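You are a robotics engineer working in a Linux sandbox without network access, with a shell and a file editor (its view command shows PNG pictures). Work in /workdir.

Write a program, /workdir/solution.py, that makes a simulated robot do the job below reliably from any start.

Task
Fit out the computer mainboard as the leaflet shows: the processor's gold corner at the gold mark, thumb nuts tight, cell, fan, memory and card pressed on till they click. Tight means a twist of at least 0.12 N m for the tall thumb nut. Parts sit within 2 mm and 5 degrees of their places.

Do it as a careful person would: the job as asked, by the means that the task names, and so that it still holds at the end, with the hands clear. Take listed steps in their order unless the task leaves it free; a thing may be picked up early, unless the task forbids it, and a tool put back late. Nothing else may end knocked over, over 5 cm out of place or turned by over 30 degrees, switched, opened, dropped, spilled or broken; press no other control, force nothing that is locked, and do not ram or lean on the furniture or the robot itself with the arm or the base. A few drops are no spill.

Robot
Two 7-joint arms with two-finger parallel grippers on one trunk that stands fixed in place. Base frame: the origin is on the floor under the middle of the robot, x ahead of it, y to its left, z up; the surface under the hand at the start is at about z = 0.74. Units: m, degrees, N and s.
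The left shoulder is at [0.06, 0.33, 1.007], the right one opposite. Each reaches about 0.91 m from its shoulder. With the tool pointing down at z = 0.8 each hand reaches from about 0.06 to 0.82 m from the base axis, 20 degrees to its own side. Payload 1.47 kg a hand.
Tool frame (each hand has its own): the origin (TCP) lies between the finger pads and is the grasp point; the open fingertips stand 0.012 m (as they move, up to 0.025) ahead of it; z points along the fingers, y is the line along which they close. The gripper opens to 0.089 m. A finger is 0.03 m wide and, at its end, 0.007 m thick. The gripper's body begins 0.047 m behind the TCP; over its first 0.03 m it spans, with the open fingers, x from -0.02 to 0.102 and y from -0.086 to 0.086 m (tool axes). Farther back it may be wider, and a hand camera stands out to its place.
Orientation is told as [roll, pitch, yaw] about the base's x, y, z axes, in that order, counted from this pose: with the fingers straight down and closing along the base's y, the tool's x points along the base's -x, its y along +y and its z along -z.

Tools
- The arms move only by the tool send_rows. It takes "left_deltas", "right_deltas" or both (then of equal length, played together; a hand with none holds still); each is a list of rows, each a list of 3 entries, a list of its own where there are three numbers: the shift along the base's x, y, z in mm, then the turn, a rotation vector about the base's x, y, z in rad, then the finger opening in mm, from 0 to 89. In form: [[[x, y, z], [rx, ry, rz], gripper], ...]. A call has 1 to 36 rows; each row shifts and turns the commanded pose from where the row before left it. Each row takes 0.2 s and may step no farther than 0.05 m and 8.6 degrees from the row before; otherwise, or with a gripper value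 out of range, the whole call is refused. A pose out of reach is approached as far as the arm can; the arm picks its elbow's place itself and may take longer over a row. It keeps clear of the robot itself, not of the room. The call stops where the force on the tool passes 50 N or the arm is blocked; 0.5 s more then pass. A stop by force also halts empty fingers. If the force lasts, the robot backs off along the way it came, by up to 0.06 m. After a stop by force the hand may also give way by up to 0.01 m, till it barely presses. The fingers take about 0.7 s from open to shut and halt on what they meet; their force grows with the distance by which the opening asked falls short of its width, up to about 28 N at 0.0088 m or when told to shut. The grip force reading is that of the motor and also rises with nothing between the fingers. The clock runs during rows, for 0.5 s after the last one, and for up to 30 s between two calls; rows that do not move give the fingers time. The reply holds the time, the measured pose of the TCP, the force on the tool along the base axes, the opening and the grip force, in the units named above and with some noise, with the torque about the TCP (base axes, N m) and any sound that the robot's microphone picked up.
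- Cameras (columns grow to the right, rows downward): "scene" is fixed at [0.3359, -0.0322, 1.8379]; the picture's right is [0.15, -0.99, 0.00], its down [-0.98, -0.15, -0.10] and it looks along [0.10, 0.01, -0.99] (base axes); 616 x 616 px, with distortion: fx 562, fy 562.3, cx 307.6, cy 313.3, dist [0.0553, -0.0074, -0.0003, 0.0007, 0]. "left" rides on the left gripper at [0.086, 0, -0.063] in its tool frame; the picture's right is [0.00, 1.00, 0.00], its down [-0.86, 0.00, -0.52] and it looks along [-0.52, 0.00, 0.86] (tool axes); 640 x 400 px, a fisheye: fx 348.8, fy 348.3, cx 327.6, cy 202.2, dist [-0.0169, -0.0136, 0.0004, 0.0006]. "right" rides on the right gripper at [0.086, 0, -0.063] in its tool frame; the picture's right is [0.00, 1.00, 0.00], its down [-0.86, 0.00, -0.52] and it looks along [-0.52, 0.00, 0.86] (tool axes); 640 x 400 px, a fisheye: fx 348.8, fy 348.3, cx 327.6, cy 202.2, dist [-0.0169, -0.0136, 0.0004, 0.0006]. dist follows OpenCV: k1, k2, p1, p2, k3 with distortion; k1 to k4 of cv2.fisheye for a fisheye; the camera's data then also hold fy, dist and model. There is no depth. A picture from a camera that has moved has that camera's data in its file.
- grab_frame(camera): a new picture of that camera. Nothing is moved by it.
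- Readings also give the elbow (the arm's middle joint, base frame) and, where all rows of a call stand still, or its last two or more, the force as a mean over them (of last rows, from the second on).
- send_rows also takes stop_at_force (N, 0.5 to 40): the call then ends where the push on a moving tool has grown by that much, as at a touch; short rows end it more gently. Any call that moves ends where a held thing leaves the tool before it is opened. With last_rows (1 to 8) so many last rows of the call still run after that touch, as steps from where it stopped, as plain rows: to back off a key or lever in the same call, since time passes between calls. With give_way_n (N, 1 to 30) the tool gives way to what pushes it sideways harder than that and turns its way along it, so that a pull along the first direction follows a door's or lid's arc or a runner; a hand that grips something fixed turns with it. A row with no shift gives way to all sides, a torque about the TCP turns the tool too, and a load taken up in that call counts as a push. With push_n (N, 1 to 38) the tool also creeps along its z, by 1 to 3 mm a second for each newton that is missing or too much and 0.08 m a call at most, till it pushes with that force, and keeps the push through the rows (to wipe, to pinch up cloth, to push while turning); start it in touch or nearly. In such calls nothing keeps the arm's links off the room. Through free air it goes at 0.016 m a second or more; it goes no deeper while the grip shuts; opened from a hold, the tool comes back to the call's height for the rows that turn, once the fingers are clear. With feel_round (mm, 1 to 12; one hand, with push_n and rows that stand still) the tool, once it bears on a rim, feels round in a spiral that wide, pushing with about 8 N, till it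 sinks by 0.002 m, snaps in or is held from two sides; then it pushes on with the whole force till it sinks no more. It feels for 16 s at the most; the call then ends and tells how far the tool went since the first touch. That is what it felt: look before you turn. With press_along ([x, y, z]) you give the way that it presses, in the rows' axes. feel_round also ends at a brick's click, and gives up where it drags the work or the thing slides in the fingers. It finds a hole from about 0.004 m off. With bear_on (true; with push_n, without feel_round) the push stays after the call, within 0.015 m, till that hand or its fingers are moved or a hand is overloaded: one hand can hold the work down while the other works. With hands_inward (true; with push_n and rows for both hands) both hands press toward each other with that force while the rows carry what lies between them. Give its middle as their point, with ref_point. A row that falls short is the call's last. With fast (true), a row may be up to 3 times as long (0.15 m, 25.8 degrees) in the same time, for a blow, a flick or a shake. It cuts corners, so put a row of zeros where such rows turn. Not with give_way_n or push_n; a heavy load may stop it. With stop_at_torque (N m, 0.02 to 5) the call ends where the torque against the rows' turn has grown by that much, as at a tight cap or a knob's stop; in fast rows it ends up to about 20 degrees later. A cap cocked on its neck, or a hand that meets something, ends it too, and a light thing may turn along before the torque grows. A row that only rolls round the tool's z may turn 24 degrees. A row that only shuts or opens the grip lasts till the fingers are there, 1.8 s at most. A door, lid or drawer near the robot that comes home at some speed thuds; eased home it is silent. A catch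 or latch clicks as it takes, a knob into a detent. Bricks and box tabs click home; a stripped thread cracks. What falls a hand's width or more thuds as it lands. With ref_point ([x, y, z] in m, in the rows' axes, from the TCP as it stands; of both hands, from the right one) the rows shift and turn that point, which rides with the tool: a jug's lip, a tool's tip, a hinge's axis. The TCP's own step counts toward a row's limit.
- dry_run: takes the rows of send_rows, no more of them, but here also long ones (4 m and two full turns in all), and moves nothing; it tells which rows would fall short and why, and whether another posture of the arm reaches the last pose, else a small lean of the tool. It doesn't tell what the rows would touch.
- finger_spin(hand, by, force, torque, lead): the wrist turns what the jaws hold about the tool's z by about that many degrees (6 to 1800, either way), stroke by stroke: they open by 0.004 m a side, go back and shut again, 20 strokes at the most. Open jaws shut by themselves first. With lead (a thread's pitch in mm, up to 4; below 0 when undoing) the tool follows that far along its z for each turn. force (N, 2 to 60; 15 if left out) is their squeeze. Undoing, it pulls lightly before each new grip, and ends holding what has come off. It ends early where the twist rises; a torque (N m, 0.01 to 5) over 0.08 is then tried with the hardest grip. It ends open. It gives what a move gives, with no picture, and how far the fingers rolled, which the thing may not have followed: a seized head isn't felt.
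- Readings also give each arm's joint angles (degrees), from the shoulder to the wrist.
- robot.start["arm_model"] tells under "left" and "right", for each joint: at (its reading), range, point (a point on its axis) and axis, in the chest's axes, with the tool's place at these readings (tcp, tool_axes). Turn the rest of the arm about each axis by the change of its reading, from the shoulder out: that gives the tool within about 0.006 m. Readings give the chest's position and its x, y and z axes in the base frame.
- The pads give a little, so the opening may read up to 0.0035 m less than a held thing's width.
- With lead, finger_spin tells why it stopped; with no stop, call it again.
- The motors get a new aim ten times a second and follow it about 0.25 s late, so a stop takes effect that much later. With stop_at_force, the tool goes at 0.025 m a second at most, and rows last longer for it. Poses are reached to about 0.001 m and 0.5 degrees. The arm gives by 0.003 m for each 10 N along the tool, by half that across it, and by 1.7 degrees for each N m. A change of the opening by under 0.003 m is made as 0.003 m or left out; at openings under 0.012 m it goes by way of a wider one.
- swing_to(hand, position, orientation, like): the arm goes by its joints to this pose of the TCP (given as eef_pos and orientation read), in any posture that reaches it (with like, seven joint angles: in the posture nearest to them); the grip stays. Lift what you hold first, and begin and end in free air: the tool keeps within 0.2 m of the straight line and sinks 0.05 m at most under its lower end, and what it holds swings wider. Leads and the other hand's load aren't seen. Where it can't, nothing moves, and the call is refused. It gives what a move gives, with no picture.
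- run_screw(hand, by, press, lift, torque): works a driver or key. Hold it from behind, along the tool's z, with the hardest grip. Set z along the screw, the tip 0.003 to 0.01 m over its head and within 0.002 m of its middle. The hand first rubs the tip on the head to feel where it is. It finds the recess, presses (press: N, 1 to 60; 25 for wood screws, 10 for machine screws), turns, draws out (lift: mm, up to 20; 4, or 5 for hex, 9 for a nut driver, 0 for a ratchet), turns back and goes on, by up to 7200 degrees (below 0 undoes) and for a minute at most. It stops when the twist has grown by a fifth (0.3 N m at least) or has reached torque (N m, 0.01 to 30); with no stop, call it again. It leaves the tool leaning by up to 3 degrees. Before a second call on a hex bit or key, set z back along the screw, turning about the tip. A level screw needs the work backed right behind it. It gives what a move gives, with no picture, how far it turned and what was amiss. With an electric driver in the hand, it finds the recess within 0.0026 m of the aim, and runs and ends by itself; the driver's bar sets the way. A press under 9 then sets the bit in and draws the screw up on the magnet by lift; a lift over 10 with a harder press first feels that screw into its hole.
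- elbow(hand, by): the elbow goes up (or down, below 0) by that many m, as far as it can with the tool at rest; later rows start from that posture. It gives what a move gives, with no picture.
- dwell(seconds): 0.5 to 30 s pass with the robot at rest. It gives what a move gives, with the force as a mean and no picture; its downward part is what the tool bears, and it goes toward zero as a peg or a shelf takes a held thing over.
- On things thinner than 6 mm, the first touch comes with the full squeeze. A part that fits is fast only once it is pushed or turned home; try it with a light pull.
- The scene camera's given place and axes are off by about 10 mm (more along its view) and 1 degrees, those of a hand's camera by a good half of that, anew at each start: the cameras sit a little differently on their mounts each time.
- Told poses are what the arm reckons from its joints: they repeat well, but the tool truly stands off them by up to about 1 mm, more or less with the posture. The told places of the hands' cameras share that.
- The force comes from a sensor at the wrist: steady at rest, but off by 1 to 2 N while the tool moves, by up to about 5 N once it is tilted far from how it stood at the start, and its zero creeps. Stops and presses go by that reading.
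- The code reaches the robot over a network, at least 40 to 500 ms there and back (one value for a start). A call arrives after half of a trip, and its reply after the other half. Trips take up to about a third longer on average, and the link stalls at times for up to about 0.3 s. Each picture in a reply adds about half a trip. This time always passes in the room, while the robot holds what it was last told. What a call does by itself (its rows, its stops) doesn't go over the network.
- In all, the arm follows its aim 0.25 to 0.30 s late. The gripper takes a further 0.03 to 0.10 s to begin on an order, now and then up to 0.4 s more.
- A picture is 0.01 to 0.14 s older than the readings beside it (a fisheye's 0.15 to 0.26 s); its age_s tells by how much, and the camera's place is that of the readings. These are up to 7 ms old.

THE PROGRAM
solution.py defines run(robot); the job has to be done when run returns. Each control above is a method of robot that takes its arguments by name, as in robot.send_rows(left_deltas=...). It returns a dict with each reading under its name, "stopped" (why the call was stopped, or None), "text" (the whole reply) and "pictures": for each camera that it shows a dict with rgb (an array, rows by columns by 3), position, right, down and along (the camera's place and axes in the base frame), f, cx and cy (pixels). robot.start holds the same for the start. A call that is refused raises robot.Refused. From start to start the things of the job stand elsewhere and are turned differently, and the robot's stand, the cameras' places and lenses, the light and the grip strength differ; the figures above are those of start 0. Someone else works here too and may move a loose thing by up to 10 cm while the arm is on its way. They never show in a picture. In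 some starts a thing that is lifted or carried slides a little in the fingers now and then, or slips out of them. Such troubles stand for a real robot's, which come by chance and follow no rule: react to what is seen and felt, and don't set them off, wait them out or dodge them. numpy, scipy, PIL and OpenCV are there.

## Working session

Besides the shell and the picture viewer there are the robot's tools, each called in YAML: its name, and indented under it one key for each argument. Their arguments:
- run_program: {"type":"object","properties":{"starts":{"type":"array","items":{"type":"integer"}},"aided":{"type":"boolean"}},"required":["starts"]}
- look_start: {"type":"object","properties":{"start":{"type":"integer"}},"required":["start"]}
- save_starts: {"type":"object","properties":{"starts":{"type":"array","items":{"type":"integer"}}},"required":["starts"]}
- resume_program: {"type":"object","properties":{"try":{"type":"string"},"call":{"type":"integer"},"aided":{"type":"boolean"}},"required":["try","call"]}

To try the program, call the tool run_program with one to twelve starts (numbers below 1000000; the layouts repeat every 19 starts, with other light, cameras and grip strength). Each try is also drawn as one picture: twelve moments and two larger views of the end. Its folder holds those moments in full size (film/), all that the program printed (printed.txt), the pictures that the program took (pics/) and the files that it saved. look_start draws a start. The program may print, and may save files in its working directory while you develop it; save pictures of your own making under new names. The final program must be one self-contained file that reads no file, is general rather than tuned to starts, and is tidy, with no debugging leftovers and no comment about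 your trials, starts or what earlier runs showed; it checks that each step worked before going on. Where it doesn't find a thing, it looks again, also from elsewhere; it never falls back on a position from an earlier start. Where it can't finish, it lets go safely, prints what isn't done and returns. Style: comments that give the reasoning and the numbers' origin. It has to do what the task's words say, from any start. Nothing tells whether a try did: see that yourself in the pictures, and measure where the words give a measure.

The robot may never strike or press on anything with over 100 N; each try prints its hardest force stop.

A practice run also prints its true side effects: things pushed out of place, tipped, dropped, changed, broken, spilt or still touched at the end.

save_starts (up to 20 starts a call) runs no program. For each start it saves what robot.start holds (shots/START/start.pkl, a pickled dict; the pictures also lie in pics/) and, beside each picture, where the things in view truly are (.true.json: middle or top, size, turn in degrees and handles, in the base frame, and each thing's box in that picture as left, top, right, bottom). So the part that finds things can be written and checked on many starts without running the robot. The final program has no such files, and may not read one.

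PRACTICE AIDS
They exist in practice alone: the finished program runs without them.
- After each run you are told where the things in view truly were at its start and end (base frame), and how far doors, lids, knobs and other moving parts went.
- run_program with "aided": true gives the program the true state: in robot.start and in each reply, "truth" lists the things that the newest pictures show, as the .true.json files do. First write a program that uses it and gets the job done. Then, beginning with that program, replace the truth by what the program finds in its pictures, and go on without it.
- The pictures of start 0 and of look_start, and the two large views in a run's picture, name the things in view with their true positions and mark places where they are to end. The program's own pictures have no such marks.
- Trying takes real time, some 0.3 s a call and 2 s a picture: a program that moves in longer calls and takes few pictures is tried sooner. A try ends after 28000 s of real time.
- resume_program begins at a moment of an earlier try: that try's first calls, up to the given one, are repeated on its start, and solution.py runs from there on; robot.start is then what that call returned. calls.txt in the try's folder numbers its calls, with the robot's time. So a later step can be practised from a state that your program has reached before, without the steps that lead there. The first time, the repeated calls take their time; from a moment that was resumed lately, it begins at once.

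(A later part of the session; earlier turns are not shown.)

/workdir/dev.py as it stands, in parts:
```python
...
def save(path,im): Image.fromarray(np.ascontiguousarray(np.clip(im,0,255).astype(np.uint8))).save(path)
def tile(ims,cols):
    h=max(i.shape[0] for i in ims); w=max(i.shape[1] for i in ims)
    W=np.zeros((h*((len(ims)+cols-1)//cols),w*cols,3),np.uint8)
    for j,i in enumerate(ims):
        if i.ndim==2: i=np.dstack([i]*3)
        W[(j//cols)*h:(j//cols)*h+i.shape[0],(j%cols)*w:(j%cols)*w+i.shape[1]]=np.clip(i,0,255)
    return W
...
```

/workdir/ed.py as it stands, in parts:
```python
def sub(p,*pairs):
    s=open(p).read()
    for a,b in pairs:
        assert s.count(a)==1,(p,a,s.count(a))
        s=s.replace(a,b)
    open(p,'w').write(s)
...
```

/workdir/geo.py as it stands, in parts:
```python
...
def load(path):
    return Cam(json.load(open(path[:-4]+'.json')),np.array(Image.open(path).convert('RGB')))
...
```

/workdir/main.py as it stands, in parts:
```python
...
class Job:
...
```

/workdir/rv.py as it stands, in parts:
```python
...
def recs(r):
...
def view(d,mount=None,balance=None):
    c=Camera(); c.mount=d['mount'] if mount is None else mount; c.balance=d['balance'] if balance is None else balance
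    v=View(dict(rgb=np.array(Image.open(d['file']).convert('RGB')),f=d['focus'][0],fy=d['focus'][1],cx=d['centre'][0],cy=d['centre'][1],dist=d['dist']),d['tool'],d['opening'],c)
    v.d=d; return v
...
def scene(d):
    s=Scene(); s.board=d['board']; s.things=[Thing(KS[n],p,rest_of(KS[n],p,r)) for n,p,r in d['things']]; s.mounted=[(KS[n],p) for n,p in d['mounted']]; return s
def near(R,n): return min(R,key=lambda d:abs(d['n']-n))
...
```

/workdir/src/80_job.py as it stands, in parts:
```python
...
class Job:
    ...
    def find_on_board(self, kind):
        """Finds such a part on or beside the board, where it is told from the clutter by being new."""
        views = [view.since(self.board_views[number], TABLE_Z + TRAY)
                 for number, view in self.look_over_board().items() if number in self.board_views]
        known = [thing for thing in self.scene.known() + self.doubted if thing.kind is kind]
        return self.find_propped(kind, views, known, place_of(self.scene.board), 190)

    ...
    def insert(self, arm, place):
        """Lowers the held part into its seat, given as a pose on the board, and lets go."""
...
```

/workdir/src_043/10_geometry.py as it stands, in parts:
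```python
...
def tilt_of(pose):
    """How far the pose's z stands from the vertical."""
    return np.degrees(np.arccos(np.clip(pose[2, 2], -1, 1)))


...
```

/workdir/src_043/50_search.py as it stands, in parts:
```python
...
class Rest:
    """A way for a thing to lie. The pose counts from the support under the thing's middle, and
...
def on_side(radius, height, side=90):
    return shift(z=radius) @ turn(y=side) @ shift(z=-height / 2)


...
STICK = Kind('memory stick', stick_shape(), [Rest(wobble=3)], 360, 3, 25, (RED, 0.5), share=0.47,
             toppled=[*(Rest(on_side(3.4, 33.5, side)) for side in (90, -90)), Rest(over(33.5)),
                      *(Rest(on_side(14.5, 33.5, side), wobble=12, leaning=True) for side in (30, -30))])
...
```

```bash
cd /workdir; cat rv.py | cut -c1-220; cat src/50_search.py | sed -n 1,243p; grep -n "pic left" runs/044_start286/log.txt | head -40 | tr '\n' ' '; grep -n "DROP" runs/044_start286/log.txt
```

```text
"""views of a development run, rebuilt offline"""
import os
os.environ['OMP_NUM_THREADS']='1'; os.environ['OPENBLAS_NUM_THREADS']='1'
from dev import *
KS={k.name:k for k in vars(main).values() if isinstance(k,Kind)}
def rdir(r):
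    a,b=str(r).split('_'); return '/workdir/runs/%03d_start%s'%(int(a),b)
def recs(r):
    out=[]
    with open(rdir(r)+'/views.pkl','rb') as f:
        while True:
            try: out.append(pickle.load(f))
            except EOFError: break
    files=sorted((p for p in glob.glob(rdir(r)+'/pics/*.png') if not os.path.basename(p).startswith('000_')),key=lambda p:int(os.path.basename(p).split('_')[0]))
    for d,p in zip(out,files):
        d['file']=p; assert d['arm'] in p
    return out[:len(files)]
def view(d,mount=None,balance=None):
    c=Camera(); c.mount=d['mount'] if mount is None else mount; c.balance=d['balance'] if balance is None else balance
    v=View(dict(rgb=np.array(Image.open(d['file']).convert('RGB')),f=d['focus'][0],fy=d['focus'][1],cx=d['centre'][0],cy=d['centre'][1],dist=d['dist']),d['tool'],d['opening'],c)
    v.d=d; return v
def rest_of(k,p,r):
    R=k.rests+k.fallen+k.propped
    if r<len(k.rests): return R[r]
    return max(k.propped if r>=len(k.rests)+len(k.fallen) else k.fallen,key=lambda q:(p@inv(q.pose))[2,2])
def scene(d):
    s=Scene(); s.board=d['board']; s.things=[Thing(KS[n],p,rest_of(KS[n],p,r)) for n,p,r in d['things']]; s.mounted=[(KS[n],p) for n,p in d['mounted']]; return s
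def near(R,n): return min(R,key=lambda d:abs(d['n']-n))
class Fake: pass
def arms(r):
    f=Fake(); f.start=pickle.load(open(rdir(r)+'/start.pkl','rb')); return Arm(f,'left'),Arm(f,'right')
def lab(im,t): 
    im=np.ascontiguousarray(im); cv2.putText(im,t,(3,14),0,0.5,(255,255,0)); return im
if __name__=='__main__':
    R=recs(sys.argv[1]); ds=[near(R,int(n)) for n in sys.argv[2:]]
    save('/workdir/v/rv.png',tile([lab(view(d).raw,'%d %s %s'%(d['n'],d['arm'],'/'.join(d['stack']))) for d in ds],2 if len(ds)>1 else 1))


# ---------------------------------------------------------------------------
# Finding things
# ---------------------------------------------------------------------------


class Rest:
    """A way for a thing to lie. The pose counts from the support under the thing's middle, and
    it may be turned by any of the yaws. It tilts by about the wobble, as on a peg or a mat's edge.
    What has fallen among other things may be propped up at any height, and tilt much more.
    A thing that is leaning falls flat once it is put down in the open."""

    def __init__(self, pose=np.eye(4), yaws=(0, 360), wobble=0.3, leaning=False):
        self.pose, self.yaws, self.wobble, self.leaning = pose, yaws, wobble, leaning
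        self.propped, self.flat = False, None

    def fallen(self, propped):
        rest = Rest(self.pose, self.yaws, 15 if propped else max(self.wobble, 6), self.leaning)
        rest.propped, rest.flat = propped, self
        return rest


ROUND = (0, 1)


class Kind:
    """What one sort of thing looks like. It is sought where its hue (weights and least value)
    or, without one, any edge shows densely within the window (mm). The slack (mm) sets how
    finely. A turn by the symmetry about its z leaves it as it was; round things get 15 degrees.
    A small, plain outline fits clutter rather well, so a greater share of it has to match.
    The toppled rests are only looked for after a mishap. The ends are a turn that swaps two like ends."""

    def __init__(self, name, shape, rests, symmetry, slack, window, hue=None, density=0.1, share=0.35,
                 toppled=(), ends=()):
        self.name, self.shape, self.rests, self.slack, self.share = name, shape, rests, slack, share
        self.symmetry, self.window, self.hue, self.density = symmetry, window, hue, density
        self.fallen, self.propped = ([rest.fallen(propped) for rest in (*rests, *toppled)] for propped in (False, True))
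        self.ends = [np.eye(4), *ends]
        self.turns = np.array([end @ turn(z=angle) for end in self.ends for angle in range(0, 360, symmetry)])
        corners = np.concatenate(shape.boxes)
        self.middle = (corners.min(0) + corners.max(0)) / 2
        edges = apply(rests[0].pose, shape.pieces[:, 0])
        self.radius, self.height = max(norm(edges[:, :2], axis=1)), np.median(edges[:, 2])

    def aligned(self, pose, like):
        """Of the poses that look the same as this one, the nearest to the other."""
        pose = max((pose @ end for end in self.ends), key=lambda turned: turned[:3, 2] @ like[:3, 2])
        between = pose[:3, :3].T @ like[:3, :3]
        angle = np.degrees(np.arctan2(between[1, 0] - between[0, 1], between[0, 0] + between[1, 1]))
        return pose @ turn(z=angle if self.symmetry <= 15 else self.symmetry * round(angle / self.symmetry))


class Thing:
    def __init__(self, kind, pose, rest=None, counts=(0, 0), views=()):
        self.kind, self.pose, self.rest = kind, pose, rest or kind.rests[0]
        self.views, self.looks = list(views), 0  # the pictures that show it, and how often it has been examined
        visible, matching = counts
        self.share, self.evidence = matching / max(visible, 1), matching - BY_CHANCE * visible

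    @property
    def middle(self):
        return apply(self.pose, self.kind.middle)

    @property
    def foot(self):
        """The point of its support from which its rest counts."""
        return place_of(self.pose @ inv(self.rest.pose))

    @property
    def solids(self):
        return solids(self.pose, self.kind.shape.boxes)

    @property
    def points(self):
        return np.concatenate([solid[0] + (CUBE * solid[4]) @ solid[1:4] for solid in self.solids])

    @property
    def buried(self):
        """Whether it sticks in the table by more than a picture may err."""
        return self.kind is not LEAFLET and np.min(heights(self.solids)) < TABLE_Z - 8

    def overlaps(self, others):
        return bool(others) and gaps(self.solids, np.concatenate([other.solids for other in others]), 0).min() < -2.5


def on_side(radius, height, side=90):
    return shift(z=radius) @ turn(y=side) @ shift(z=-height / 2)


BY_CHANCE = 0.33  # the share of a wrong outline that may meet edges all the same
GOOD_FIT = 0.75  # a share that no wrong outline reaches
NUT_LYING = shift(z=7.5) @ turn(y=83.6) @ shift(z=-22.5)  # on its tip and the rim of its knob
CARD_FACE_UP = shift(0, 31, 1.5) @ turn(x=90)
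CARD_FACE_DOWN = shift(0, -31, 10.7) @ turn(y=4.8) @ turn(x=-90)  # on its bracket and its cooler

MAINBOARD = Kind('mainboard', BOARD, [Rest(shift(z=TRAY))], 360, 5, 60, (GREEN, 0.1))
LEAFLET = Kind('leaflet', leaflet_shape(), [Rest(LEAFLET_LEAN, (-15, 15))], 360, 5, 30)
PEG_MAT = Kind('peg mat', peg_mat_shape(), [Rest()], 360, 8, 60, (-GOLD, -0.08), 0.4)
CLIP_MAT = Kind('clip mat', clip_mat_shape(), [Rest(yaws=(0, 180))], 180, 8, 60, (-GOLD, -0.08), 0.4)
MATS = PEG_MAT, CLIP_MAT
PROCESSOR = Kind('processor', processor_shape(), [Rest()], 360, 2.5, 45, (GREEN, 0.12),
                 toppled=[Rest(over(4.4), (0, 90))])
CELL = Kind('cell', cell_shape(), [Rest(yaws=ROUND)], 15, 1.5, 24, density=0.2, share=0.55,
            toppled=[Rest(over(3.2), ROUND),
                     *(Rest(on_side(z, 3.2, slant), wobble=12, leaning=True) for z, slant in ((7.6, 40), (10, 72)))])
SPACER = Kind('spacer', spacer_shape(), [Rest(yaws=ROUND)], 15, 1.3, 12, density=0.3, share=0.66,
              toppled=[Rest(on_side(6, 12), (0, 180))], ends=[over(12)])
SINK = Kind('heat sink', sink_shape(), [Rest(yaws=(0, 180))], 180, 3, 50, density=0.45)
NUT = Kind('thumb nut', nut_shape(), [Rest(NUT_LYING, wobble=6), Rest(yaws=ROUND, wobble=2)], 15, 2.3, 18,
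           density=0.3, share=0.42, toppled=[Rest(over(45), ROUND, 2)])
FAN = Kind('fan', fan_shape(), [Rest(yaws=(0, 90))], 90, 3, 25, (BLUE, 0.25),
           toppled=[Rest(over(15), (0, 90)), Rest(on_side(28, 15))])
STICK = Kind('memory stick', stick_shape(), [Rest(wobble=3)], 360, 3, 25, (RED, 0.5), share=0.47,
             toppled=[*(Rest(on_side(3.4, 33.5, side)) for side in (90, -90)), Rest(over(33.5)),
                      *(Rest(on_side(14.5, 33.5, side), wobble=12, leaning=True) for side in (30, -30))])
CARD = Kind('card', card_shape(), [Rest(CARD_FACE_UP, wobble=5), Rest(CARD_FACE_DOWN, wobble=5)], 360, 3.5, 35,
            (BLUE, 0.25))

SIDEWAYS = 240  # farther to the side of a camera, things are too small and too much hidden
CLOSE_BY = 12  # the radius within which a thing is sought finely, where it has been seen before


def promising(kind, view, centre, radius, z, pitch, upturned):
    """The places round the centre where this picture may show the middle of such a thing. If it
    may be upturned, its hue may be hidden."""
    eye = view.pose[:2, 3]
    if norm(centre - eye) > radius + SIDEWAYS:
        return np.zeros((0, 2))
    low = np.maximum(centre - radius, eye - SIDEWAYS) - kind.window
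    high = np.minimum(centre + radius, eye + SIDEWAYS) + kind.window
    grid = lattice(low[0], high[0], low[1], high[1], pitch)
    points = at_height(grid, z + kind.height)
    colours, shown = view.plan(points)
    brightness, density = colours.mean(-1) + 20, kind.density
    if view.changed is not None:
        cue, density = view.is_new(view.pixels(apply(inv(view.pose), points))) > 0, 0.4
    else:
        cue = norm(cv2.morphologyEx(colours, cv2.MORPH_GRADIENT, np.ones((3, 3))), axis=-1) > 0.2 * brightness
        if kind.hue:
            cue = (cue & upturned) | (colours @ kind.hue[0] > kind.hue[1] * brightness)
    cue &= cv2.erode(np.uint8(shown), np.ones((3, 3))) > 0
    window = int(kind.window / pitch) | 1
    dense = (cv2.blur(np.float32(cue), (window, window)) > density) | (radius <= CLOSE_BY)
    return grid[dense & shown & (norm(grid - centre, axis=-1) <= radius) & (norm(grid - eye, axis=-1) <= SIDEWAYS)]


def guesses(kind, rests, view, centre, radius, floor):
    """Rough poses of such a thing round the centre, each with its score."""
    slack = kind.slack / 2 if radius <= CLOSE_BY else kind.slack
    upturned = kind is not STICK and any(tilt_of(rest.pose) > 140 for rest in rests)  # a stick is red all round
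    places = promising(kind, view, centre[:2], radius, floor(centre), 1.5 * slack, upturned)
    tiles = np.floor(places / np.clip(1.8 * kind.radius, 15, 100))
    for tile in np.unique(tiles, axis=0):
        here = places[(tiles == tile).all(1)]
        middle = here.mean(0)
        support = shift(*middle, floor(middle))
        for rest in rests:
            for yaw in np.arange(*rest.yaws, np.degrees(1.7 * slack / kind.radius)):
                pose = support @ turn(z=yaw) @ rest.pose
                scores = sweep(kind.shape, view, pose, here - middle, slack)
                yield scores.max(), Thing(kind, shift(*(here[scores.argmax()] - middle)) @ pose, rest)


def fitted_to(views, guess, floor, older=()):
    """The thing near the guess that best fits the nearest three pictures and the older ones, or None."""
    kind, rest, foot, pose = guess.kind, guess.rest, guess.foot, guess.pose
    eyes = sorted((v for v in views if v.shows(apply(inv(v.pose), foot), fingers=False)),
                  key=lambda view: norm(place_of(view.pose) - foot))[:3] + list(older)
    if not eyes:
        return None
    if not rest.propped:
        # The guess slides along the line of sight onto the support that is really under it.
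        sight = foot - place_of(eyes[0].pose)
        pose = shift(*sight * (floor(foot) - foot[2]) / sight[2]) @ pose
    spread = [8, 8, 0.6 + 0.4 * rest.wobble, rest.wobble, rest.wobble, 10]
    pose, _ = refine(kind.shape, eyes, pose, spread, (int(4 + 2 * kind.slack), 5, 3, 2))
    visible, matching = np.sum([matches(view, kind.shape, inv(view.pose) @ pose) for view in eyes], 0)
    # A few edges match anywhere, so at least two thirds of one whole outline are asked for.
    visible = max(visible, 0.67 * len(kind.shape.seen_from(apply(inv(pose), place_of(eyes[0].pose)))))
    return Thing(kind, pose, rest, (visible, matching), eyes) if matching > BY_CHANCE * visible else None


def best_of(things):
    return max(filter(None, things), key=lambda thing: thing.evidence, default=None)


def search(kind, rests, views, floor, known, centre, radius, last_seen=None, older=()):
    """The best match of this kind round the centre, clear of the known things, or None."""
    taken = [thing for thing in known if thing.kind not in MATS or kind in MATS]
    views = [view.without(taken) for view in views]
    rough = [scored for view in views for scored in guesses(kind, rests, view, centre, radius, floor)]
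    rough.sort(key=lambda scored: -scored[0])
    tried = [last_seen] if last_seen else []
    for rest in rests:  # each gets its turn, as a simple outline scores higher by chance
        enough = len(tried) + 4 + 20 // len(rests)
        for guess in [guess for _, guess in rough if guess.rest is rest][:200]:
            if len(tried) < enough and not any(alike(guess, other) for other in tried) and not guess.overlaps(taken):
                tried.append(guess)

    def fits(candidates):
        every = (fitted_to(views, guess, floor, older) for guess in candidates)
        return [fit for fit in every if fit and not fit.overlaps(taken) and not fit.buried]

    # A fit can catch on a highlight or a shadow, so the best few are begun again from all round.
    found = None
    for fit in sorted(fits(tried), key=lambda fit: -fit.evidence)[:4]:
        for size in 0.8, 2.2, 2.2, 0.8:
            if size < 1 or fit.share < GOOD_FIT:
                nudged = [Thing(kind, shift(*by) @ fit.pose, fit.rest) for by in circle(0, 0, size * kind.slack, 6)]
                fit = best_of([fit, *fits(nudged)])
        found = best_of([found, fit])
        if found.share > GOOD_FIT:
            break
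    # What has fallen shows its plainer sides, and may be partly hidden.
    return found if found and found.share > kind.share * (0.9 if found.rest.flat else 1) else None


def shows_plus(cell):
    """Whether the face of the cell that is up has the dark plus sign in its middle."""
    face = cell.pose if cell.pose[2, 2] > 0 else cell.pose @ over(3.2)
    shades = []
    for view in cell.views[:2]:
        middle, ring = (view.colours(apply(face, at_height(circle(0, 0, radius, 8), 3.2))).mean(-1)
                        for radius in (0.5, 6.5))
        if len(middle) and len(ring):
            shades.append(middle.min() / np.median(ring))
    return min(shades, default=0) < 0.87


def shows_label(fan):
    """Whether the side of the fan that is up has the blue label on its hub."""
    face = fan.pose if fan.pose[2, 2] > 0 else fan.pose @ over(15)
    colours = np.concatenate([view.colours(apply(face, at_height(circle(0, 0, 4, 8), 14))) for view in fan.views[:3]])
    return not len(colours) or np.median(colours @ BLUE / (colours.mean(-1) + 20)) > 0.15


# These have the same outline from both sides, so a mark has to tell which side is up.
SHOWS_TOP = {CELL: shows_plus, FAN: shows_label}


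def alike(a, b):
    return a.rest is b.rest and norm(a.middle - b.middle) < 3 * a.kind.slack and apart(a.pose, b.pose)[1] < 20
31:#27 pic left 34:#30 pic left 37:#33 pic left 40:#36 pic left 43:#39 pic left 54:#47 pic left 57:#50 pic left 60:#53 pic left 63:#56 pic left 66:#59 pic left 69:#62 pic left 99:#84 pic left 102:#87 pic left 105:#90 pic left 130:#109 pic left 214:#167 pic left 217:#170 pic left 220:#173 pic left 235:#186 pic left 238:#189 pic left 241:#192 pic left 253:#202 pic left 256:#205 pic left 259:#208 pic left 262:#211 pic left 265:#214 pic left 288:#236 pic left 291:#239 pic left 294:#242 pic left 299:#245 pic left 302:#248 pic left 305:#251 pic left 308:#254 pic left 311:#257 pic left 314:#260 pic left 333:#279 pic left 337:#282 pic left 340:#285 pic left 343:#288 pic left 348:#291 pic left 203:@ DROP staged 82 15 -25
```

```bash
cd /workdir; python3 - <<'E'
from ed import *
sub('src/50_search.py',("""                      *(Rest(on_side(14.5, 33.5, side), wobble=12, leaning=True) for side in (30, -30))])
""","""                      *(Rest(on_side(z, 33.5, side * slant), wobble=12, leaning=True)
                        for z, slant in ((14.5, 30), (9, 60)) for side in (1, -1))])
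"""))
E
sed -n 1,12p dev.py | cut -c1-200
cat > /tmp/t2.py <<'E'
import sys; sys.path.insert(0,'/workdir')
from rv import *
run,ns,base=sys.argv[1],eval(sys.argv[2]),eval(sys.argv[3])
R=recs(run); j=Job.__new__(Job); ds=[near(R,n) for n in ns]; j.scene=scene(ds[0]); j.doubted=[]
j.board_views={i:view(near(R,n)) for i,n in enumerate(base)}
vs=[view(d) for d in ds]; j.look_over_board=lambda:dict(enumerate(vs))
main.PERCHES=(4,16,24)
t=time.time(); r=j.find_on_board(STICK); print(r,time.time()-t)
print([(t['centre'],t.get('tilt')) for t in ds[0]['truth'] if 'stick' in t['name']])
if r: t=j.scene.things[-1]; print(t.middle,tilt_of(t.pose),t.share,t.evidence)
save('/workdir/v/rv.png',tile([v.raw for v in vs],2))
E
timeout 300 python3 /tmp/t2.py 44_286 "(167,170,173)" "(84,87,90)"
```

```text
import glob,pickle,sys,copy,time
src=''.join(open(f).read() for f in sorted(glob.glob('/workdir/src/*.py')))
open('/workdir/main.py','w').write(src)
sys.path.insert(0,'/workdir')
from main import *
import main
from PIL import Image
np.set_printoptions(precision=2,suppress=True,linewidth=170)
def save(path,im): Image.fromarray(np.ascontiguousarray(np.clip(im,0,255).astype(np.uint8))).save(path)
def tile(ims,cols):
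    h=max(i.shape[0] for i in ims); w=max(i.shape[1] for i in ims)
    W=np.zeros((h*((len(ims)+cols-1)//cols),w*cols,3),np.uint8)
False 28.63505482673645
[([0.64, -0.085, 0.774], 15), ([0.64, -0.104, 0.768], 56)]
```

View /workdir/v/rv.png

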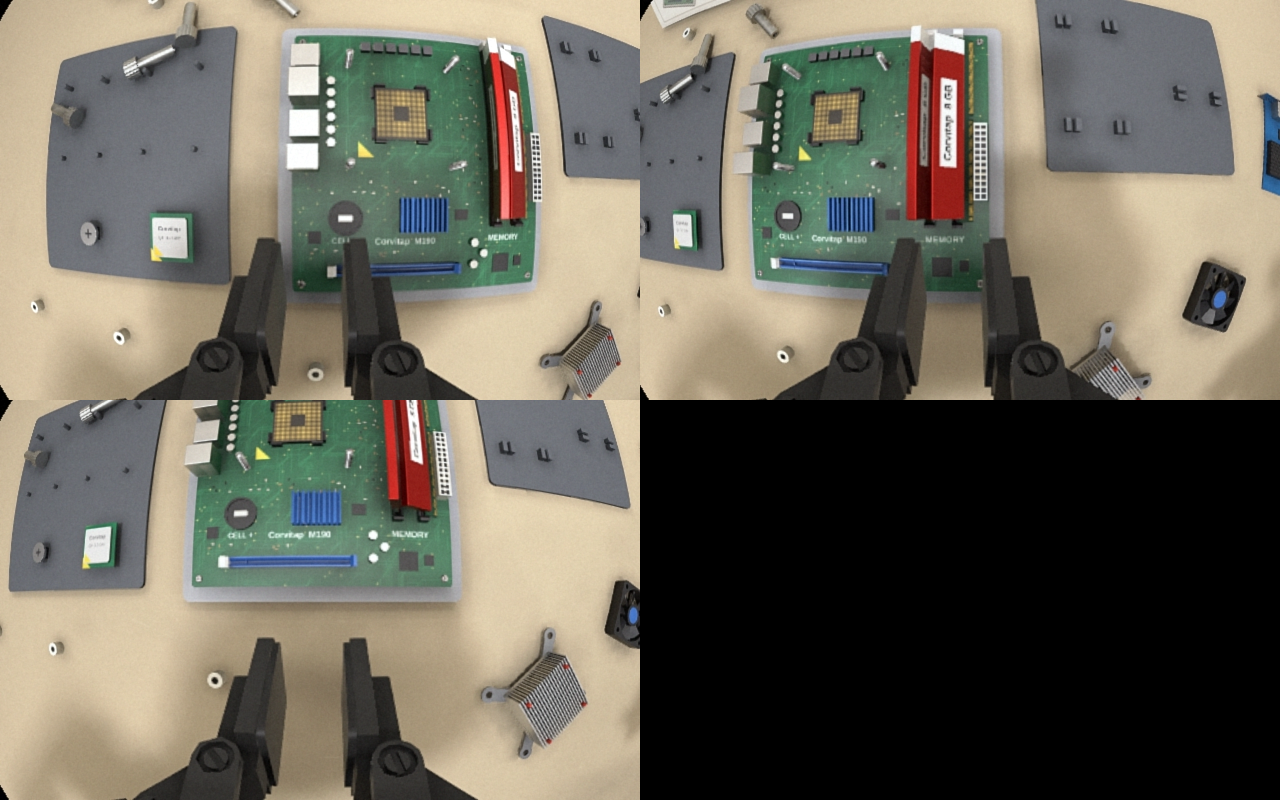

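```bash
cd /workdir; cat > /tmp/t3.py <<'E'
import sys,pickle,glob,numpy as np
for D in sorted(glob.glob('/workdir/runs/04[134]_start*')):
    R=[]
    with open(D+'/views.pkl','rb') as f:
        while True:
            try: R.append(pickle.load(f))
            except EOFError: break
    out=[]; last=None
    for d in R:
        m=[(k,p) for k,p in d['mounted'] if k in('memory stick','card')]
        if not m or not d['truth']: continue
        cur=[]
        for k,p in m:
            c=(d['board']@p)[:3,3]+[0,0,17]
            T=[t for t in d['truth'] if ('stick' if 'stick' in k else 'network') in t['name']]
            if not T: cur=None; break
            t=min(T,key=lambda t:np.linalg.norm(np.multiply(t['centre'],1000)-c))
            if np.linalg.norm(np.multiply(t['centre'],1000)-c)>40: cur=None; break
            cur.append(t.get('tilt'))
        if cur and cur!=last: out.append((d['n'],'/'.join(d['stack'][-2:]),cur)); last=cur
    print(D[-12:],out[:9])
E
python3 /tmp/t3.py; sed -n '/DONE memory/,$p' runs/044_start286/log.txt | sed -n '/DROP/,+6p' | cut -c1-200;  sed -n '/DONE memory/,/DROP/p' runs/044_start286/log.txt | tail -4 | cut -c1-200
```

```text
041_start285 [(1014, 'pick_up/examine', [0]), (1076, 'look_over_board', [0, 1])]
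041_start286 [(877, 'pick_up/examine', [0]), (908, 'find_on_board/look_over_board', [3]), (1006, 'find_on_board/look_over_board', [4])]
041_start288 [(958, 'pick_up/examine', [0]), (1003, 'look_over_board', [0, 0])]
041_start290 [(850, 'pick_up/examine', [1]), (896, 'look_over_board', [1, 0])]
041_start291 [(980, 'pick_up/examine', [0]), (1025, 'look_over_board', [1, 0])]
041_start294 [(1107, 'pick_up/examine', [0]), (1208, 'look_over_board', [0, 1])]
041_start295 [(903, 'pick_up/examine', [0]), (951, 'look_over_board', [6, 1])]
041_start299 [(939, 'pick_up/examine', [0]), (1014, 'look_over_board', [1, 0])]
041_start300 [(901, 'pick_up/examine', [0]), (946, 'look_over_board', [3, 0])]
041_start301 [(977, 'pick_up/examine', [0]), (1104, 'look_over_board', [0, 0])]
041_start302 [(1065, 'pick_up/examine', [1]), (1110, 'look_over_board', [1, 1])]
041_start303 [(1595, 'pick_up/examine', [0]), (1626, 'find_on_board/look_over_board', [2]), (1729, 'find_on_board/look_over_board', [5]), (1752, 'find_on_board/look_over_board', [7]), (1818, 'find_on_board/look_over_board', [8]), (1896, 'find_on_board/look_over_board', [10]), (1981, 'find_on_board/look_over_board', [14]), (2099, 'look_over_board', [14, 56])]
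043_start286 [(3, 'find_on_board/look_over_board', [53]), (28, 'find_on_board/look_over_board', [72]), (53, 'find_on_board/look_over_board', [71])]
044_start286 [(144, 'pick_up/examine', [0]), (167, 'find_on_board/look_over_board', [15])]
044_start303 [(169, 'pick_up/examine', [0]), (278, 'find_on_board/look_over_board', [9]), (325, 'find_on_board/look_over_board', [13]), (346, 'find_on_board/look_over_board', [10])]
@ DROP staged 82 15 -25
@ release [82.4 21.3 15.1] yaw 0.3 tilt 24.8
#161 t=320 R send_ 3 rows [0 0 0] 0deg g30.0  -> [639.7, -95.7, 819.0] [25.2, 0.0, -179.9] F [-0.7, -0.1, -0.2] T [-0.07, -0.12, 0.07] o30.1 0.0 q [30, 50, -1, 67, -22, 76, 37]  (0.7s)
#162 t=322 R send_ 4 rows [ 0.  -0.5 50.3] 0deg g30.0  -> [639.5, -95.6, 869.6] [25.2, 0.0, -179.8] F [-0.9, 0.1, -0.3] T [-0.04, -0.1, 0.07] o30.1 0.0 q [31, 47, -1, 64, -21, 82, 35]  (0.5s)
@ setback staged
@ PRINT staged; trying again
@ seek memory stick [ 639.1 -110.8  786.7]
#158 t=314 R swing   -> [639.3, -95.7, 848.6] [24.9, -0.2, -179.8] F [-0.7, 0.1, -0.6] T [-0.03, -0.09, 0.05] o6.8 27.7 q [30, 48, -1, 66, -21, 79, 36]  (0.8s)
#159 t=315 R send_ 3 rows [0. 0. 0.] 0deg g0.0  -> [639.3, -95.7, 848.5] [24.8, -0.2, -179.9] F [-0.7, 0.1, -0.8] T [-0.04, -0.08, 0.05] o6.8 27.6 q [30, 48, -1, 66, -21, 79, 36]  (0.6s)
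#160 t=319 R send_ 12 rows [  0.   0. -30.] 0deg g0.0 {'stop_at_force': 5} -> [639.6, -95.8, 818.8] [24.8, -0.2, -179.8] F [-0.8, 0.0, -0.6] T [-0.02, -0.09, 0.07] o6.8 27.7 q [30, 50, -1, 67, -21, 76
@ DROP staged 82 15 -25
```

```bash
cd /workdir; for r in 041_start295 041_start300 041_start291; do echo == $r; sed -n '/DONE memory/,/DONE memory/p' runs/$r/log.txt | sed -n '1,/DONE memory/p' | grep -v "pic \|@ board" | sed 's/ q \[[^]]*\]//' | (grep "PLAN"; true); sed -n '/DONE memory/,/DONE memory/p' runs/$r/log.txt | grep -v "pic \|@ board" | sed 's/ q \[[^]]*\]//; s/ t=[0-9]*//; s/send_ //' | tail -22 | cut -c1-175; done; ls runs/038_start266; sed -n 76,125p src/60_grips.py
```

```text
== 041_start295
@ PLAN memory stick [ 733.1 -147.4  760.8] right g50(F w7 c1.2)   cost 6.9 to [54.  21.4  1. ] 0s 00:10:02
#929 R 3 rows [-0.1  0.2 -2.8] 0deg g0.0  -> [689.2, 2.6, 824.1] [-0.1, 4.2, -174.9] F [-0.6, -0.3, -0.9] T [0.05, -0.09, -0.02] o6.7 28.5  (1.1s)
#930 R 11 rows [ 0.1 -0.1 -5.9] 0deg g0.0 {'stop_at_force': 4} -> [689.8, 2.7, 817.6] [0.3, 4.5, -174.8] F [0.8, 0.1, 0.0] T [0.0, -0.07, 0.0] o6.7 27.7  (2.3s)
@ lowered False [53.9 22.2  9. ] yaw -0.1 tilt 0.3
@ press from [53.9 22.2  9. ] yaw -0.1 tilt 0.3
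#931 R 3 rows [ 0.   0.  -1.5] 0deg g0.0  -> [689.9, 2.5, 817.2] [0.3, 4.5, -174.9] F [2.5, 0.7, 1.2] T [0.03, -0.07, -0.04] o6.7 27.6  (1.1s)
#932 R 3 rows [ 0.3  0.1 -1.5] 0deg g0.0  -> [690.2, 2.7, 815.7] [0.3, 4.4, -174.8] F [0.2, -0.1, 2.4] T [0.0, -0.04, -0.02] o6.7 27.9  (1.3s)
#933 R 3 rows [-0.4 -0.2 -1.5] 0deg g0.0  -> [690.1, 2.6, 815.7] [0.3, 4.5, -174.9] F [1.6, 0.2, 3.5] T [0.02, -0.03, -0.02] o6.7 27.6  (1.1s)
#934 R 3 rows [-0.4 -0.3 -3. ] 0deg g0.0  -> [690.0, 2.7, 815.2] [0.3, 4.6, -174.9] F [0.0, -0.5, 6.1] T [-0.01, -0.03, -0.03] o6.7 27.5  (1.1s)
#935 R 3 rows [-0.7 -0.4 -3. ] 0deg g0.0  -> [689.6, 2.8, 815.0] [0.2, 4.8, -174.9] F [0.0, -1.0, 8.6] T [0.03, -0.06, -0.02] o6.7 27.7  (1.1s)
#936 R 3 rows [-0.7 -0.5 -3. ] 0deg g0.0  -> [689.7, 2.7, 814.1] [0.0, 4.9, -174.9] F [1.0, 0.1, 10.4] T [0.05, 0.07, -0.05] o6.7 27.8  (1.1s)
#937 R 3 rows [-0.5 -0.3 -3. ] 0deg g0.0  -> [690.0, 3.0, 813.6] [0.4, 4.6, -174.8] F [0.2, 0.2, 13.6] T [0.0, 0.1, -0.02] o6.7 27.8  (1.1s)
#938 R 3 rows [-0.7 -0.3 -3. ] 0deg g0.0  -> [690.2, 3.0, 813.1] [0.3, 4.7, -174.9] F [0.7, 0.1, 15.7] T [0.01, 0.1, -0.01] o6.7 28.3  (1.1s)
#939 R 3 rows [-0.6 -0.3 -3. ] 0deg g0.0  -> [690.2, 3.1, 812.7] [0.3, 5.0, -174.8] F [-0.3, -0.6, 18.4] T [0.0, 0.06, 0.01] o6.7 27.2  (1.2s)
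#940 R 3 rows [-0.8 -0.4 -3. ] 0deg g0.0  -> [690.0, 3.2, 808.4] [0.2, 4.9, -174.8] F [3.5, 1.4, 15.0] T [-0.04, -0.06, 0.02] o6.7 27.7 ['heard: snap'] (1.2s)
#941 R 3 rows [ 0. -0. -3.] 0deg g0.0  -> [689.9, 3.2, 808.3] [0.3, 4.9, -174.8] F [0.0, -0.4, 19.8] T [-0.07, -0.1, 0.03] o6.7 28.1  (1.2s)
#942 R 7 rows [ 4.9  3.2 18.9] 2deg g0.0  -> [689.9, 3.3, 808.3] [0.4, 4.9, -174.8] F [-0.2, -0.3, 1.4] T [0.0, -0.26, -0.03] o6.7 28.3  (2.0s)
@ pressed True [53.5 22.7 -0.3] yaw -0.1 tilt 0.7
@ release [53.5 22.7 -0.3] yaw -0.1 tilt 0.7
#943 R 3 rows [0 0 0] 0deg g13.8  -> [689.8, 3.7, 808.8] [0.5, 5.0, -174.8] F [-0.8, 0.3, 2.4] T [-0.05, -0.09, -0.02] o14.0 0.0  (1.1s)
#944 R 6 rows [-0.1  0.5 10.5] 0deg g13.8  -> [690.0, 3.3, 818.0] [0.4, 4.9, -174.8] F [-0.4, 0.0, -0.5] T [0.02, -0.08, -0.02] o14.0 0.1  (0.8s)
#945 R 3 rows [ 0.  0. 35.] 0deg g13.8  -> [690.2, 3.6, 853.5] [0.4, 5.0, -174.8] F [-0.2, -0.3, -0.3] T [0.06, -0.05, -0.01] o14.0 0.0  (0.5s)
@ DONE memory stick
== 041_start300
@ PLAN memory stick [ 685.  -299.4  760.2] right g44(F w7 c0.5)   cost 5.8 to [73.  21.4  1. ] 0s 00:11:37
@ slid? 0.25 mm 0.24 deg [ 0.2 -0.  -0.1]
#926 R 3 rows [ 0.2 -0.5 -3.6] 0deg g0.0  -> [650.7, -109.7, 827.3] [-0.3, 0.0, 173.2] F [0.9, 0.3, 0.1] T [0.01, 0.14, 0.01] o6.9 27.9  (1.5s)
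#927 R 3 rows [ 0.1 -0.  -3.2] 1deg g0.0  -> [650.8, -109.8, 824.0] [0.2, 0.2, 173.7] F [1.1, 0.2, 0.3] T [0.03, 0.17, 0.02] o6.9 28.4  (1.3s)
#928 R 10 rows [ 0.   0.1 -5.4] 0deg g0.0 {'stop_at_force': 4} -> [650.8, -109.7, 818.6] [0.2, 0.2, 173.7] F [0.9, 0.2, 0.2] T [0.02, 0.14, 0.01] o6.9 27.3  (2.5s)
@ lowered False [73.1 21.4  9.5] yaw 0.1 tilt 0.2
@ press from [73.1 21.4  9.5] yaw 0.1 tilt 0.2
#929 R 3 rows [ 0.   0.  -1.5] 0deg g0.0  -> [651.3, -109.9, 817.7] [0.1, 0.2, 173.7] F [1.9, 0.2, 1.0] T [0.02, 0.15, 0.02] o6.9 27.5  (1.2s)
#930 R 3 rows [ 0.2  0.  -1.5] 0deg g0.0  -> [651.2, -109.7, 816.8] [0.1, 0.2, 173.7] F [1.2, 0.3, 2.8] T [0.02, 0.18, 0.01] o6.9 27.6  (1.3s)
#931 R 3 rows [-0.2 -0.1 -1.5] 0deg g0.0  -> [651.1, -109.6, 816.1] [0.0, 0.3, 173.7] F [2.2, 0.6, 3.9] T [0.06, 0.19, 0.02] o6.9 27.5  (1.3s)
#932 R 3 rows [-0.3 -0.1 -3. ] 0deg g0.0  -> [651.4, -109.5, 815.1] [0.2, 0.4, 173.7] F [-0.7, -0.2, 8.3] T [-0.02, 0.07, 0.01] o6.9 27.5  (1.4s)
#933 R 3 rows [-0.9 -0.3 -3. ] 0deg g0.0  -> [651.1, -109.3, 814.6] [0.1, 0.4, 173.7] F [0.7, 0.1, 9.4] T [0.02, 0.15, 0.01] o6.9 27.9  (1.4s)
#934 R 3 rows [-0.6 -0.2 -3. ] 0deg g0.0  -> [650.9, -109.0, 813.7] [0.1, 0.5, 173.7] F [-1.8, -0.5, 12.9] T [-0.03, 0.14, 0.0] o6.9 28.0  (1.4s)
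#935 R 3 rows [-1.1 -0.3 -3. ] 0deg g0.0  -> [650.8, -109.0, 813.2] [0.1, 0.6, 173.7] F [0.8, 0.2, 14.4] T [0.0, 0.07, 0.01] o6.9 28.2  (1.4s)
#936 R 3 rows [-0.6 -0.2 -3. ] 0deg g0.0  -> [651.4, -109.5, 809.9] [0.1, 0.3, 173.6] F [0.6, 0.1, 15.0] T [0.0, 0.2, -0.01] o6.9 27.7 ['heard: snap'] (1.4s)
#937 R 3 rows [-0.6 -0.2 -3. ] 0deg g0.0  -> [651.4, -109.6, 809.9] [0.0, 0.4, 173.6] F [0.7, 0.0, 18.8] T [-0.02, 0.34, 0.0] o6.9 27.9  (1.2s)
#938 R 6 rows [ 4.6  1.6 13.5] 1deg g0.0  -> [651.4, -109.5, 809.9] [0.1, 0.4, 173.6] F [0.2, 0.0, 4.2] T [0.0, 0.32, 0.04] o6.9 27.9  (2.2s)
@ pressed True [72.7 22.2  0.8] yaw -0.0 tilt 0.3
@ release [72.7 22.2  0.8] yaw -0.0 tilt 0.3
#939 R 3 rows [0 0 0] 0deg g13.8  -> [651.3, -109.6, 809.5] [0.1, 0.4, 173.6] F [1.2, 0.4, 0.6] T [0.0, 0.18, 0.01] o14.1 0.1  (1.4s)
#940 R 6 rows [-0.1 -0.   9.6] 0deg g13.8  -> [651.0, -109.6, 819.2] [0.1, 0.5, 173.6] F [1.0, 0.2, 0.5] T [0.02, 0.15, 0.01] o14.1 0.0  (0.5s)
#941 R 3 rows [ 0.  0. 35.] 0deg g13.8  -> [651.4, -109.6, 854.0] [0.1, 0.5, 173.6] F [1.0, 0.3, 0.4] T [0.02, 0.14, 0.01] o14.1 0.0  (0.4s)
@ DONE memory stick
== 041_start291
@ PLAN memory stick [648.3 -79.1 760.8] right g44(F w7 c0.5)   cost 5.9 to [73.  21.4  1. ] 0s 00:10:03
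#1004 R 3 rows [-0.5 -0.  -4.3] 0deg g0.0  -> [622.1, 28.2, 827.6] [0.0, -0.2, 179.6] F [-0.1, -0.3, -0.6] T [0.06, -0.04, -0.01] o6.6 27.4  (1.0s)
#1005 R 3 rows [ 0.4 -0.7 -3.6] 0deg g0.0  -> [623.2, 27.2, 823.4] [0.0, -0.2, 179.0] F [0.1, -0.3, -0.7] T [0.07, -0.02, -0.01] o6.6 27.8  (0.9s)
#1006 R 10 rows [-0.7  0.3 -4.9] 0deg g0.0 {'stop_at_force': 4} -> [622.3, 27.4, 818.0] [-0.1, 0.0, 179.4] F [1.0, 0.1, 0.1] T [0.01, 0.06, -0.01] o6.6 27.9  (2.0s)
@ lowered False [73.  21.2  9. ] yaw 0.1 tilt 0.1
@ press from [73.  21.2  9. ] yaw 0.1 tilt 0.1
#1007 R 3 rows [ 0.   0.  -1.5] 0deg g0.0  -> [622.6, 26.7, 818.1] [-0.2, -0.1, 179.3] F [1.4, -0.1, 0.3] T [0.03, 0.09, -0.01] o6.6 27.9  (0.9s)
#1008 R 3 rows [ 0.1 -0.  -1.5] 0deg g0.0  -> [623.2, 26.9, 816.9] [-0.2, 0.1, 179.3] F [3.6, -0.1, 2.0] T [0.05, -0.01, -0.02] o6.6 28.0  (1.0s)
#1009 R 3 rows [ 0.5 -0.  -1.5] 0deg g0.0  -> [623.5, 27.4, 816.0] [-0.2, 0.1, 179.3] F [2.4, 0.1, 3.0] T [0.05, -0.03, -0.01] o6.6 27.4  (0.9s)
#1010 R 3 rows [ 0.  -0.2 -1.5] 0deg g0.0  -> [623.5, 27.3, 816.0] [-0.3, 0.1, 179.3] F [1.8, 0.0, 4.2] T [0.02, 0.0, -0.01] o6.6 27.5  (0.9s)
#1011 R 3 rows [-0.3 -0.3 -3. ] 0deg g0.0  -> [623.5, 27.7, 814.8] [0.0, 0.1, 179.4] F [-0.7, -1.3, 7.8] T [-0.01, -0.06, -0.01] o6.6 28.0  (0.9s)
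#1012 R 3 rows [-0.8 -0.6 -3. ] 0deg g0.0  -> [623.2, 27.5, 813.9] [-0.3, 0.2, 179.4] F [2.0, 0.3, 9.5] T [0.08, -0.04, -0.01] o6.6 28.2  (1.0s)
#1013 R 3 rows [-0.3 -0.3 -3. ] 0deg g0.0  -> [623.1, 27.5, 813.5] [-0.2, 0.3, 179.4] F [0.6, -0.5, 12.2] T [0.04, -0.01, -0.01] o6.6 28.1  (0.9s)
#1014 R 3 rows [-0.6 -0.4 -3. ] 0deg g0.0  -> [622.9, 27.4, 809.7] [-0.3, 0.4, 179.4] F [0.9, 0.3, 11.1] T [0.03, -0.3, -0.07] o6.6 28.1 ['heard: snap'] (1.0s)
#1015 R 3 rows [-0.5 -0.3 -3. ] 0deg g0.0  -> [622.9, 27.6, 809.7] [-0.1, 0.4, 179.4] F [0.1, -0.2, 14.5] T [0.03, -0.06, -0.02] o6.6 27.5  (1.0s)
#1016 R 3 rows [-0.7 -0.4 -3. ] 0deg g0.0  -> [622.9, 27.5, 809.7] [-0.3, 0.3, 179.4] F [0.5, -1.0, 17.9] T [-0.02, -0.11, -0.01] o6.6 27.4  (0.9s)
#1017 R 6 rows [ 3.3  2.6 15.2] 1deg g0.0  -> [622.9, 27.4, 809.7] [-0.3, 0.3, 179.3] F [1.1, -0.3, 0.5] T [0.05, -0.03, -0.01] o6.6 28.1  (1.4s)
@ pressed True [72.8 22.1  0.7] yaw 0.0 tilt 0.5
@ release [72.8 22.1  0.7] yaw 0.0 tilt 0.5
#1018 R 3 rows [0 0 0] 0deg g13.8  -> [622.6, 27.4, 809.5] [-0.4, 0.3, 179.3] F [-0.1, -0.2, -0.3] T [0.05, -0.05, 0.0] o14.0 0.1  (0.5s)
#1019 R 6 rows [-0.3 -0.1  9.8] 0deg g13.8  -> [622.1, 27.1, 819.0] [-0.3, 0.3, 179.3] F [0.1, -0.4, -0.5] T [0.07, -0.03, 0.0] o14.0 0.0  (0.4s)
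#1020 R 3 rows [ 0.  0. 35.] 0deg g13.8  -> [622.1, 27.2, 854.5] [-0.4, 0.3, 179.3] F [-0.1, -0.1, -0.5] T [0.02, -0.04, -0.01] o14.0 0.2  (0.3s)
@ DONE memory stick
calls.txt
film.png
printed.txt
solution.py
GRIPS = {
    # By its lid, with the fingertips on the green rim, so that they stay clear of the socket.
    # Where its edges stand free, it can be taken by them, from either side.
    PROCESSOR: [*pinches(shift(z=1.7), ALL_ROUND, (0, 4, 8, 16), 30.2, 2.7, play=4, feel=True),
                *pinches(shift(z=-2.5), ALL_ROUND, LEANS[:2], 37.5, 6, use=SHIFT),
                *pinches(over(3.3), ALL_ROUND, LEANS[:2], 37.5, 6, use=OFFER)],
    # The cell shoots out of the fingers unless they reach down to its foot. Two hands can hold its
    # rim at once if one of them uses only a corner of its pads. A leaning cell is taken across.
    CELL: [*pinches(shift(z=0.7), [0], LEANS[:2], 20, 2.7, feel=True),
           *pinches(shift(z=0.3), [0], LEANS[2:5], 20, 2.7, use=SHIFT, feel=True),
           *pinches(shift(3, 0, -2.5), [0], LEANS[4:], 20, 2.7, use=SHIFT),
           *pinches(over(2.7), [0], LEANS[:1], 20, 2.7, use=OFFER),
           *(grip for slant in range(30, 91, 15)
             for grip in pinches(shift(z=1.6) @ turn(y=-slant) @ shift(z=-3.5), ALONG_X, [0], 20, 5, use=SHIFT))],
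    # A toppled spacer is offered at the very edge of the pads, which leaves its other end free.
    SPACER: [*pinches(shift(z=5), [0], LEANS, 12, 7), *pinches(shift(z=8), [0], LEANS[:2], 12, 4, play=6, cost=4),
             *(grip for grip in pinches(shift(z=-10.5) @ ON_SIDE @ shift(z=-4), ALONG_X, LEANS[:1], 12, 10, 10, OFFER)
               if grip.use == OFFER),
             *pinches(shift(z=6) @ ON_SIDE @ shift(z=-4), ALL_ROUND, LEANS, 12, 10, 10, SHIFT)],
    SINK: [*pinches(shift(z=16), (0, 90), LEANS[:4], 55.5, 17, play=14)],
    # The knob is taken above the heat sink's pins. A lying nut is taken by its shaft, or failing
    # that by its knob or end to end, to be laid down at a better place.
    NUT: [*pinches(shift(z=35.5), [0], LEANS[:4], 17.7, 9.5, play=8.5),
          *pinches(shift(z=10) @ ON_SIDE @ shift(z=-3.8), ALONG_X, LEANS, 9.8, 8.7, 16, OFFER, feel=True),
          *pinches(shift(z=16) @ ON_SIDE @ shift(z=-3.8), ALONG_X, LEANS, 9.8, 8.7, 12, OFFER, 1, feel=True),
          *pinches(over(18), [0], LEANS[:4], 9.8, 18, 16, OFFER),
          *pinches(shift(z=39) @ ON_SIDE @ shift(z=-4), ALONG_X, LEANS, 17.7, 12, 12, SHIFT),
          *pinches(shift(z=22.5) @ ON_SIDE @ shift(z=-2.5), ALONG_Y, LEANS, 45, 7, 14, SHIFT)],
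    FAN: [*pinches(shift(z=3), [0], LEANS[:4], 55.8, 12, play=16),
          *(grip for frame in (over(12), shift(z=7.5) @ ON_SIDE @ shift(z=6))
            for grip in pinches(frame, ALONG_X, LEANS[:3], 55.8, 12, 16, OFFER))],
    # Only the thin ends of the fingers fit between two sticks on the board. A stick that lies
    # flat is taken by its edges, near an end so as to leave its middle to the other hand.
    STICK: [*pinches(shift(z=25), ALONG_Y, range(0, 33, 4), 6.8, 8.5, play=14),
            *pinches(shift(z=28), ALONG_Y, range(0, 33, 4), 6.8, 5.5, play=14, cost=0.5),
            *(grip for side in (ON_SIDE, OTHER_SIDE) for y, use in ((-42, OFFER), (42, OFFER), (0, SHIFT))
              for grip in pinches(shift(0, y, 16.75) @ side @ shift(z=-2.4), ALONG_Y,
                                  LEANS[:3], 33.5, 5.8, 12, use, feel=True))],
    # The card is fitted by its cooler and picked up by its port or, face down, by its edges.
    CARD: [*pinches(shift(8.3, 3.85, 35), ALONG_X, LEANS[:3], 9.3, 13, play=16),
           *pinches(shift(-47.6, 2.8, 30.6) @ CARD_FACE, ALONG_Y, LEANS[:4], 19.4, 11, 12, OFFER),
           *pinches(shift(-39, 4, 30.6) @ CARD_FACE, ALONG_X, LEANS[:1], 17.1, 9, 12, OFFER, 2),
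           *pinches(shift(8.3, 3, 34.2) @ CARD_FACE, ALONG_X, LEANS[:4], 27.9, 5.5, 12, SHIFT),
           *pinches(shift(8.3, 3.2, 34.2) @ CARD_FACE, ALONG_Y, LEANS[:4], 35.8, 5.3, 10, SHIFT),
           *pinches(shift(-38, 4.5, 26.2) @ CARD_BACK, ALONG_X, LEANS[:1], 52.4, 5, 14, OFFER)],
}
# The shut fingers, set flat on top of the cell. Only where the arm's reach demands it do they lean
# and press with an edge, since that can flip the cell.
FINGERTIPS = [Grip(shift(z=3.2) @ hand(0, lean) @ shift(15 * (lean > 0), 0, -tip_z(0)), 0, 0, 0, FIT, lean, False)
              for lean in LEANS[:3]]
```

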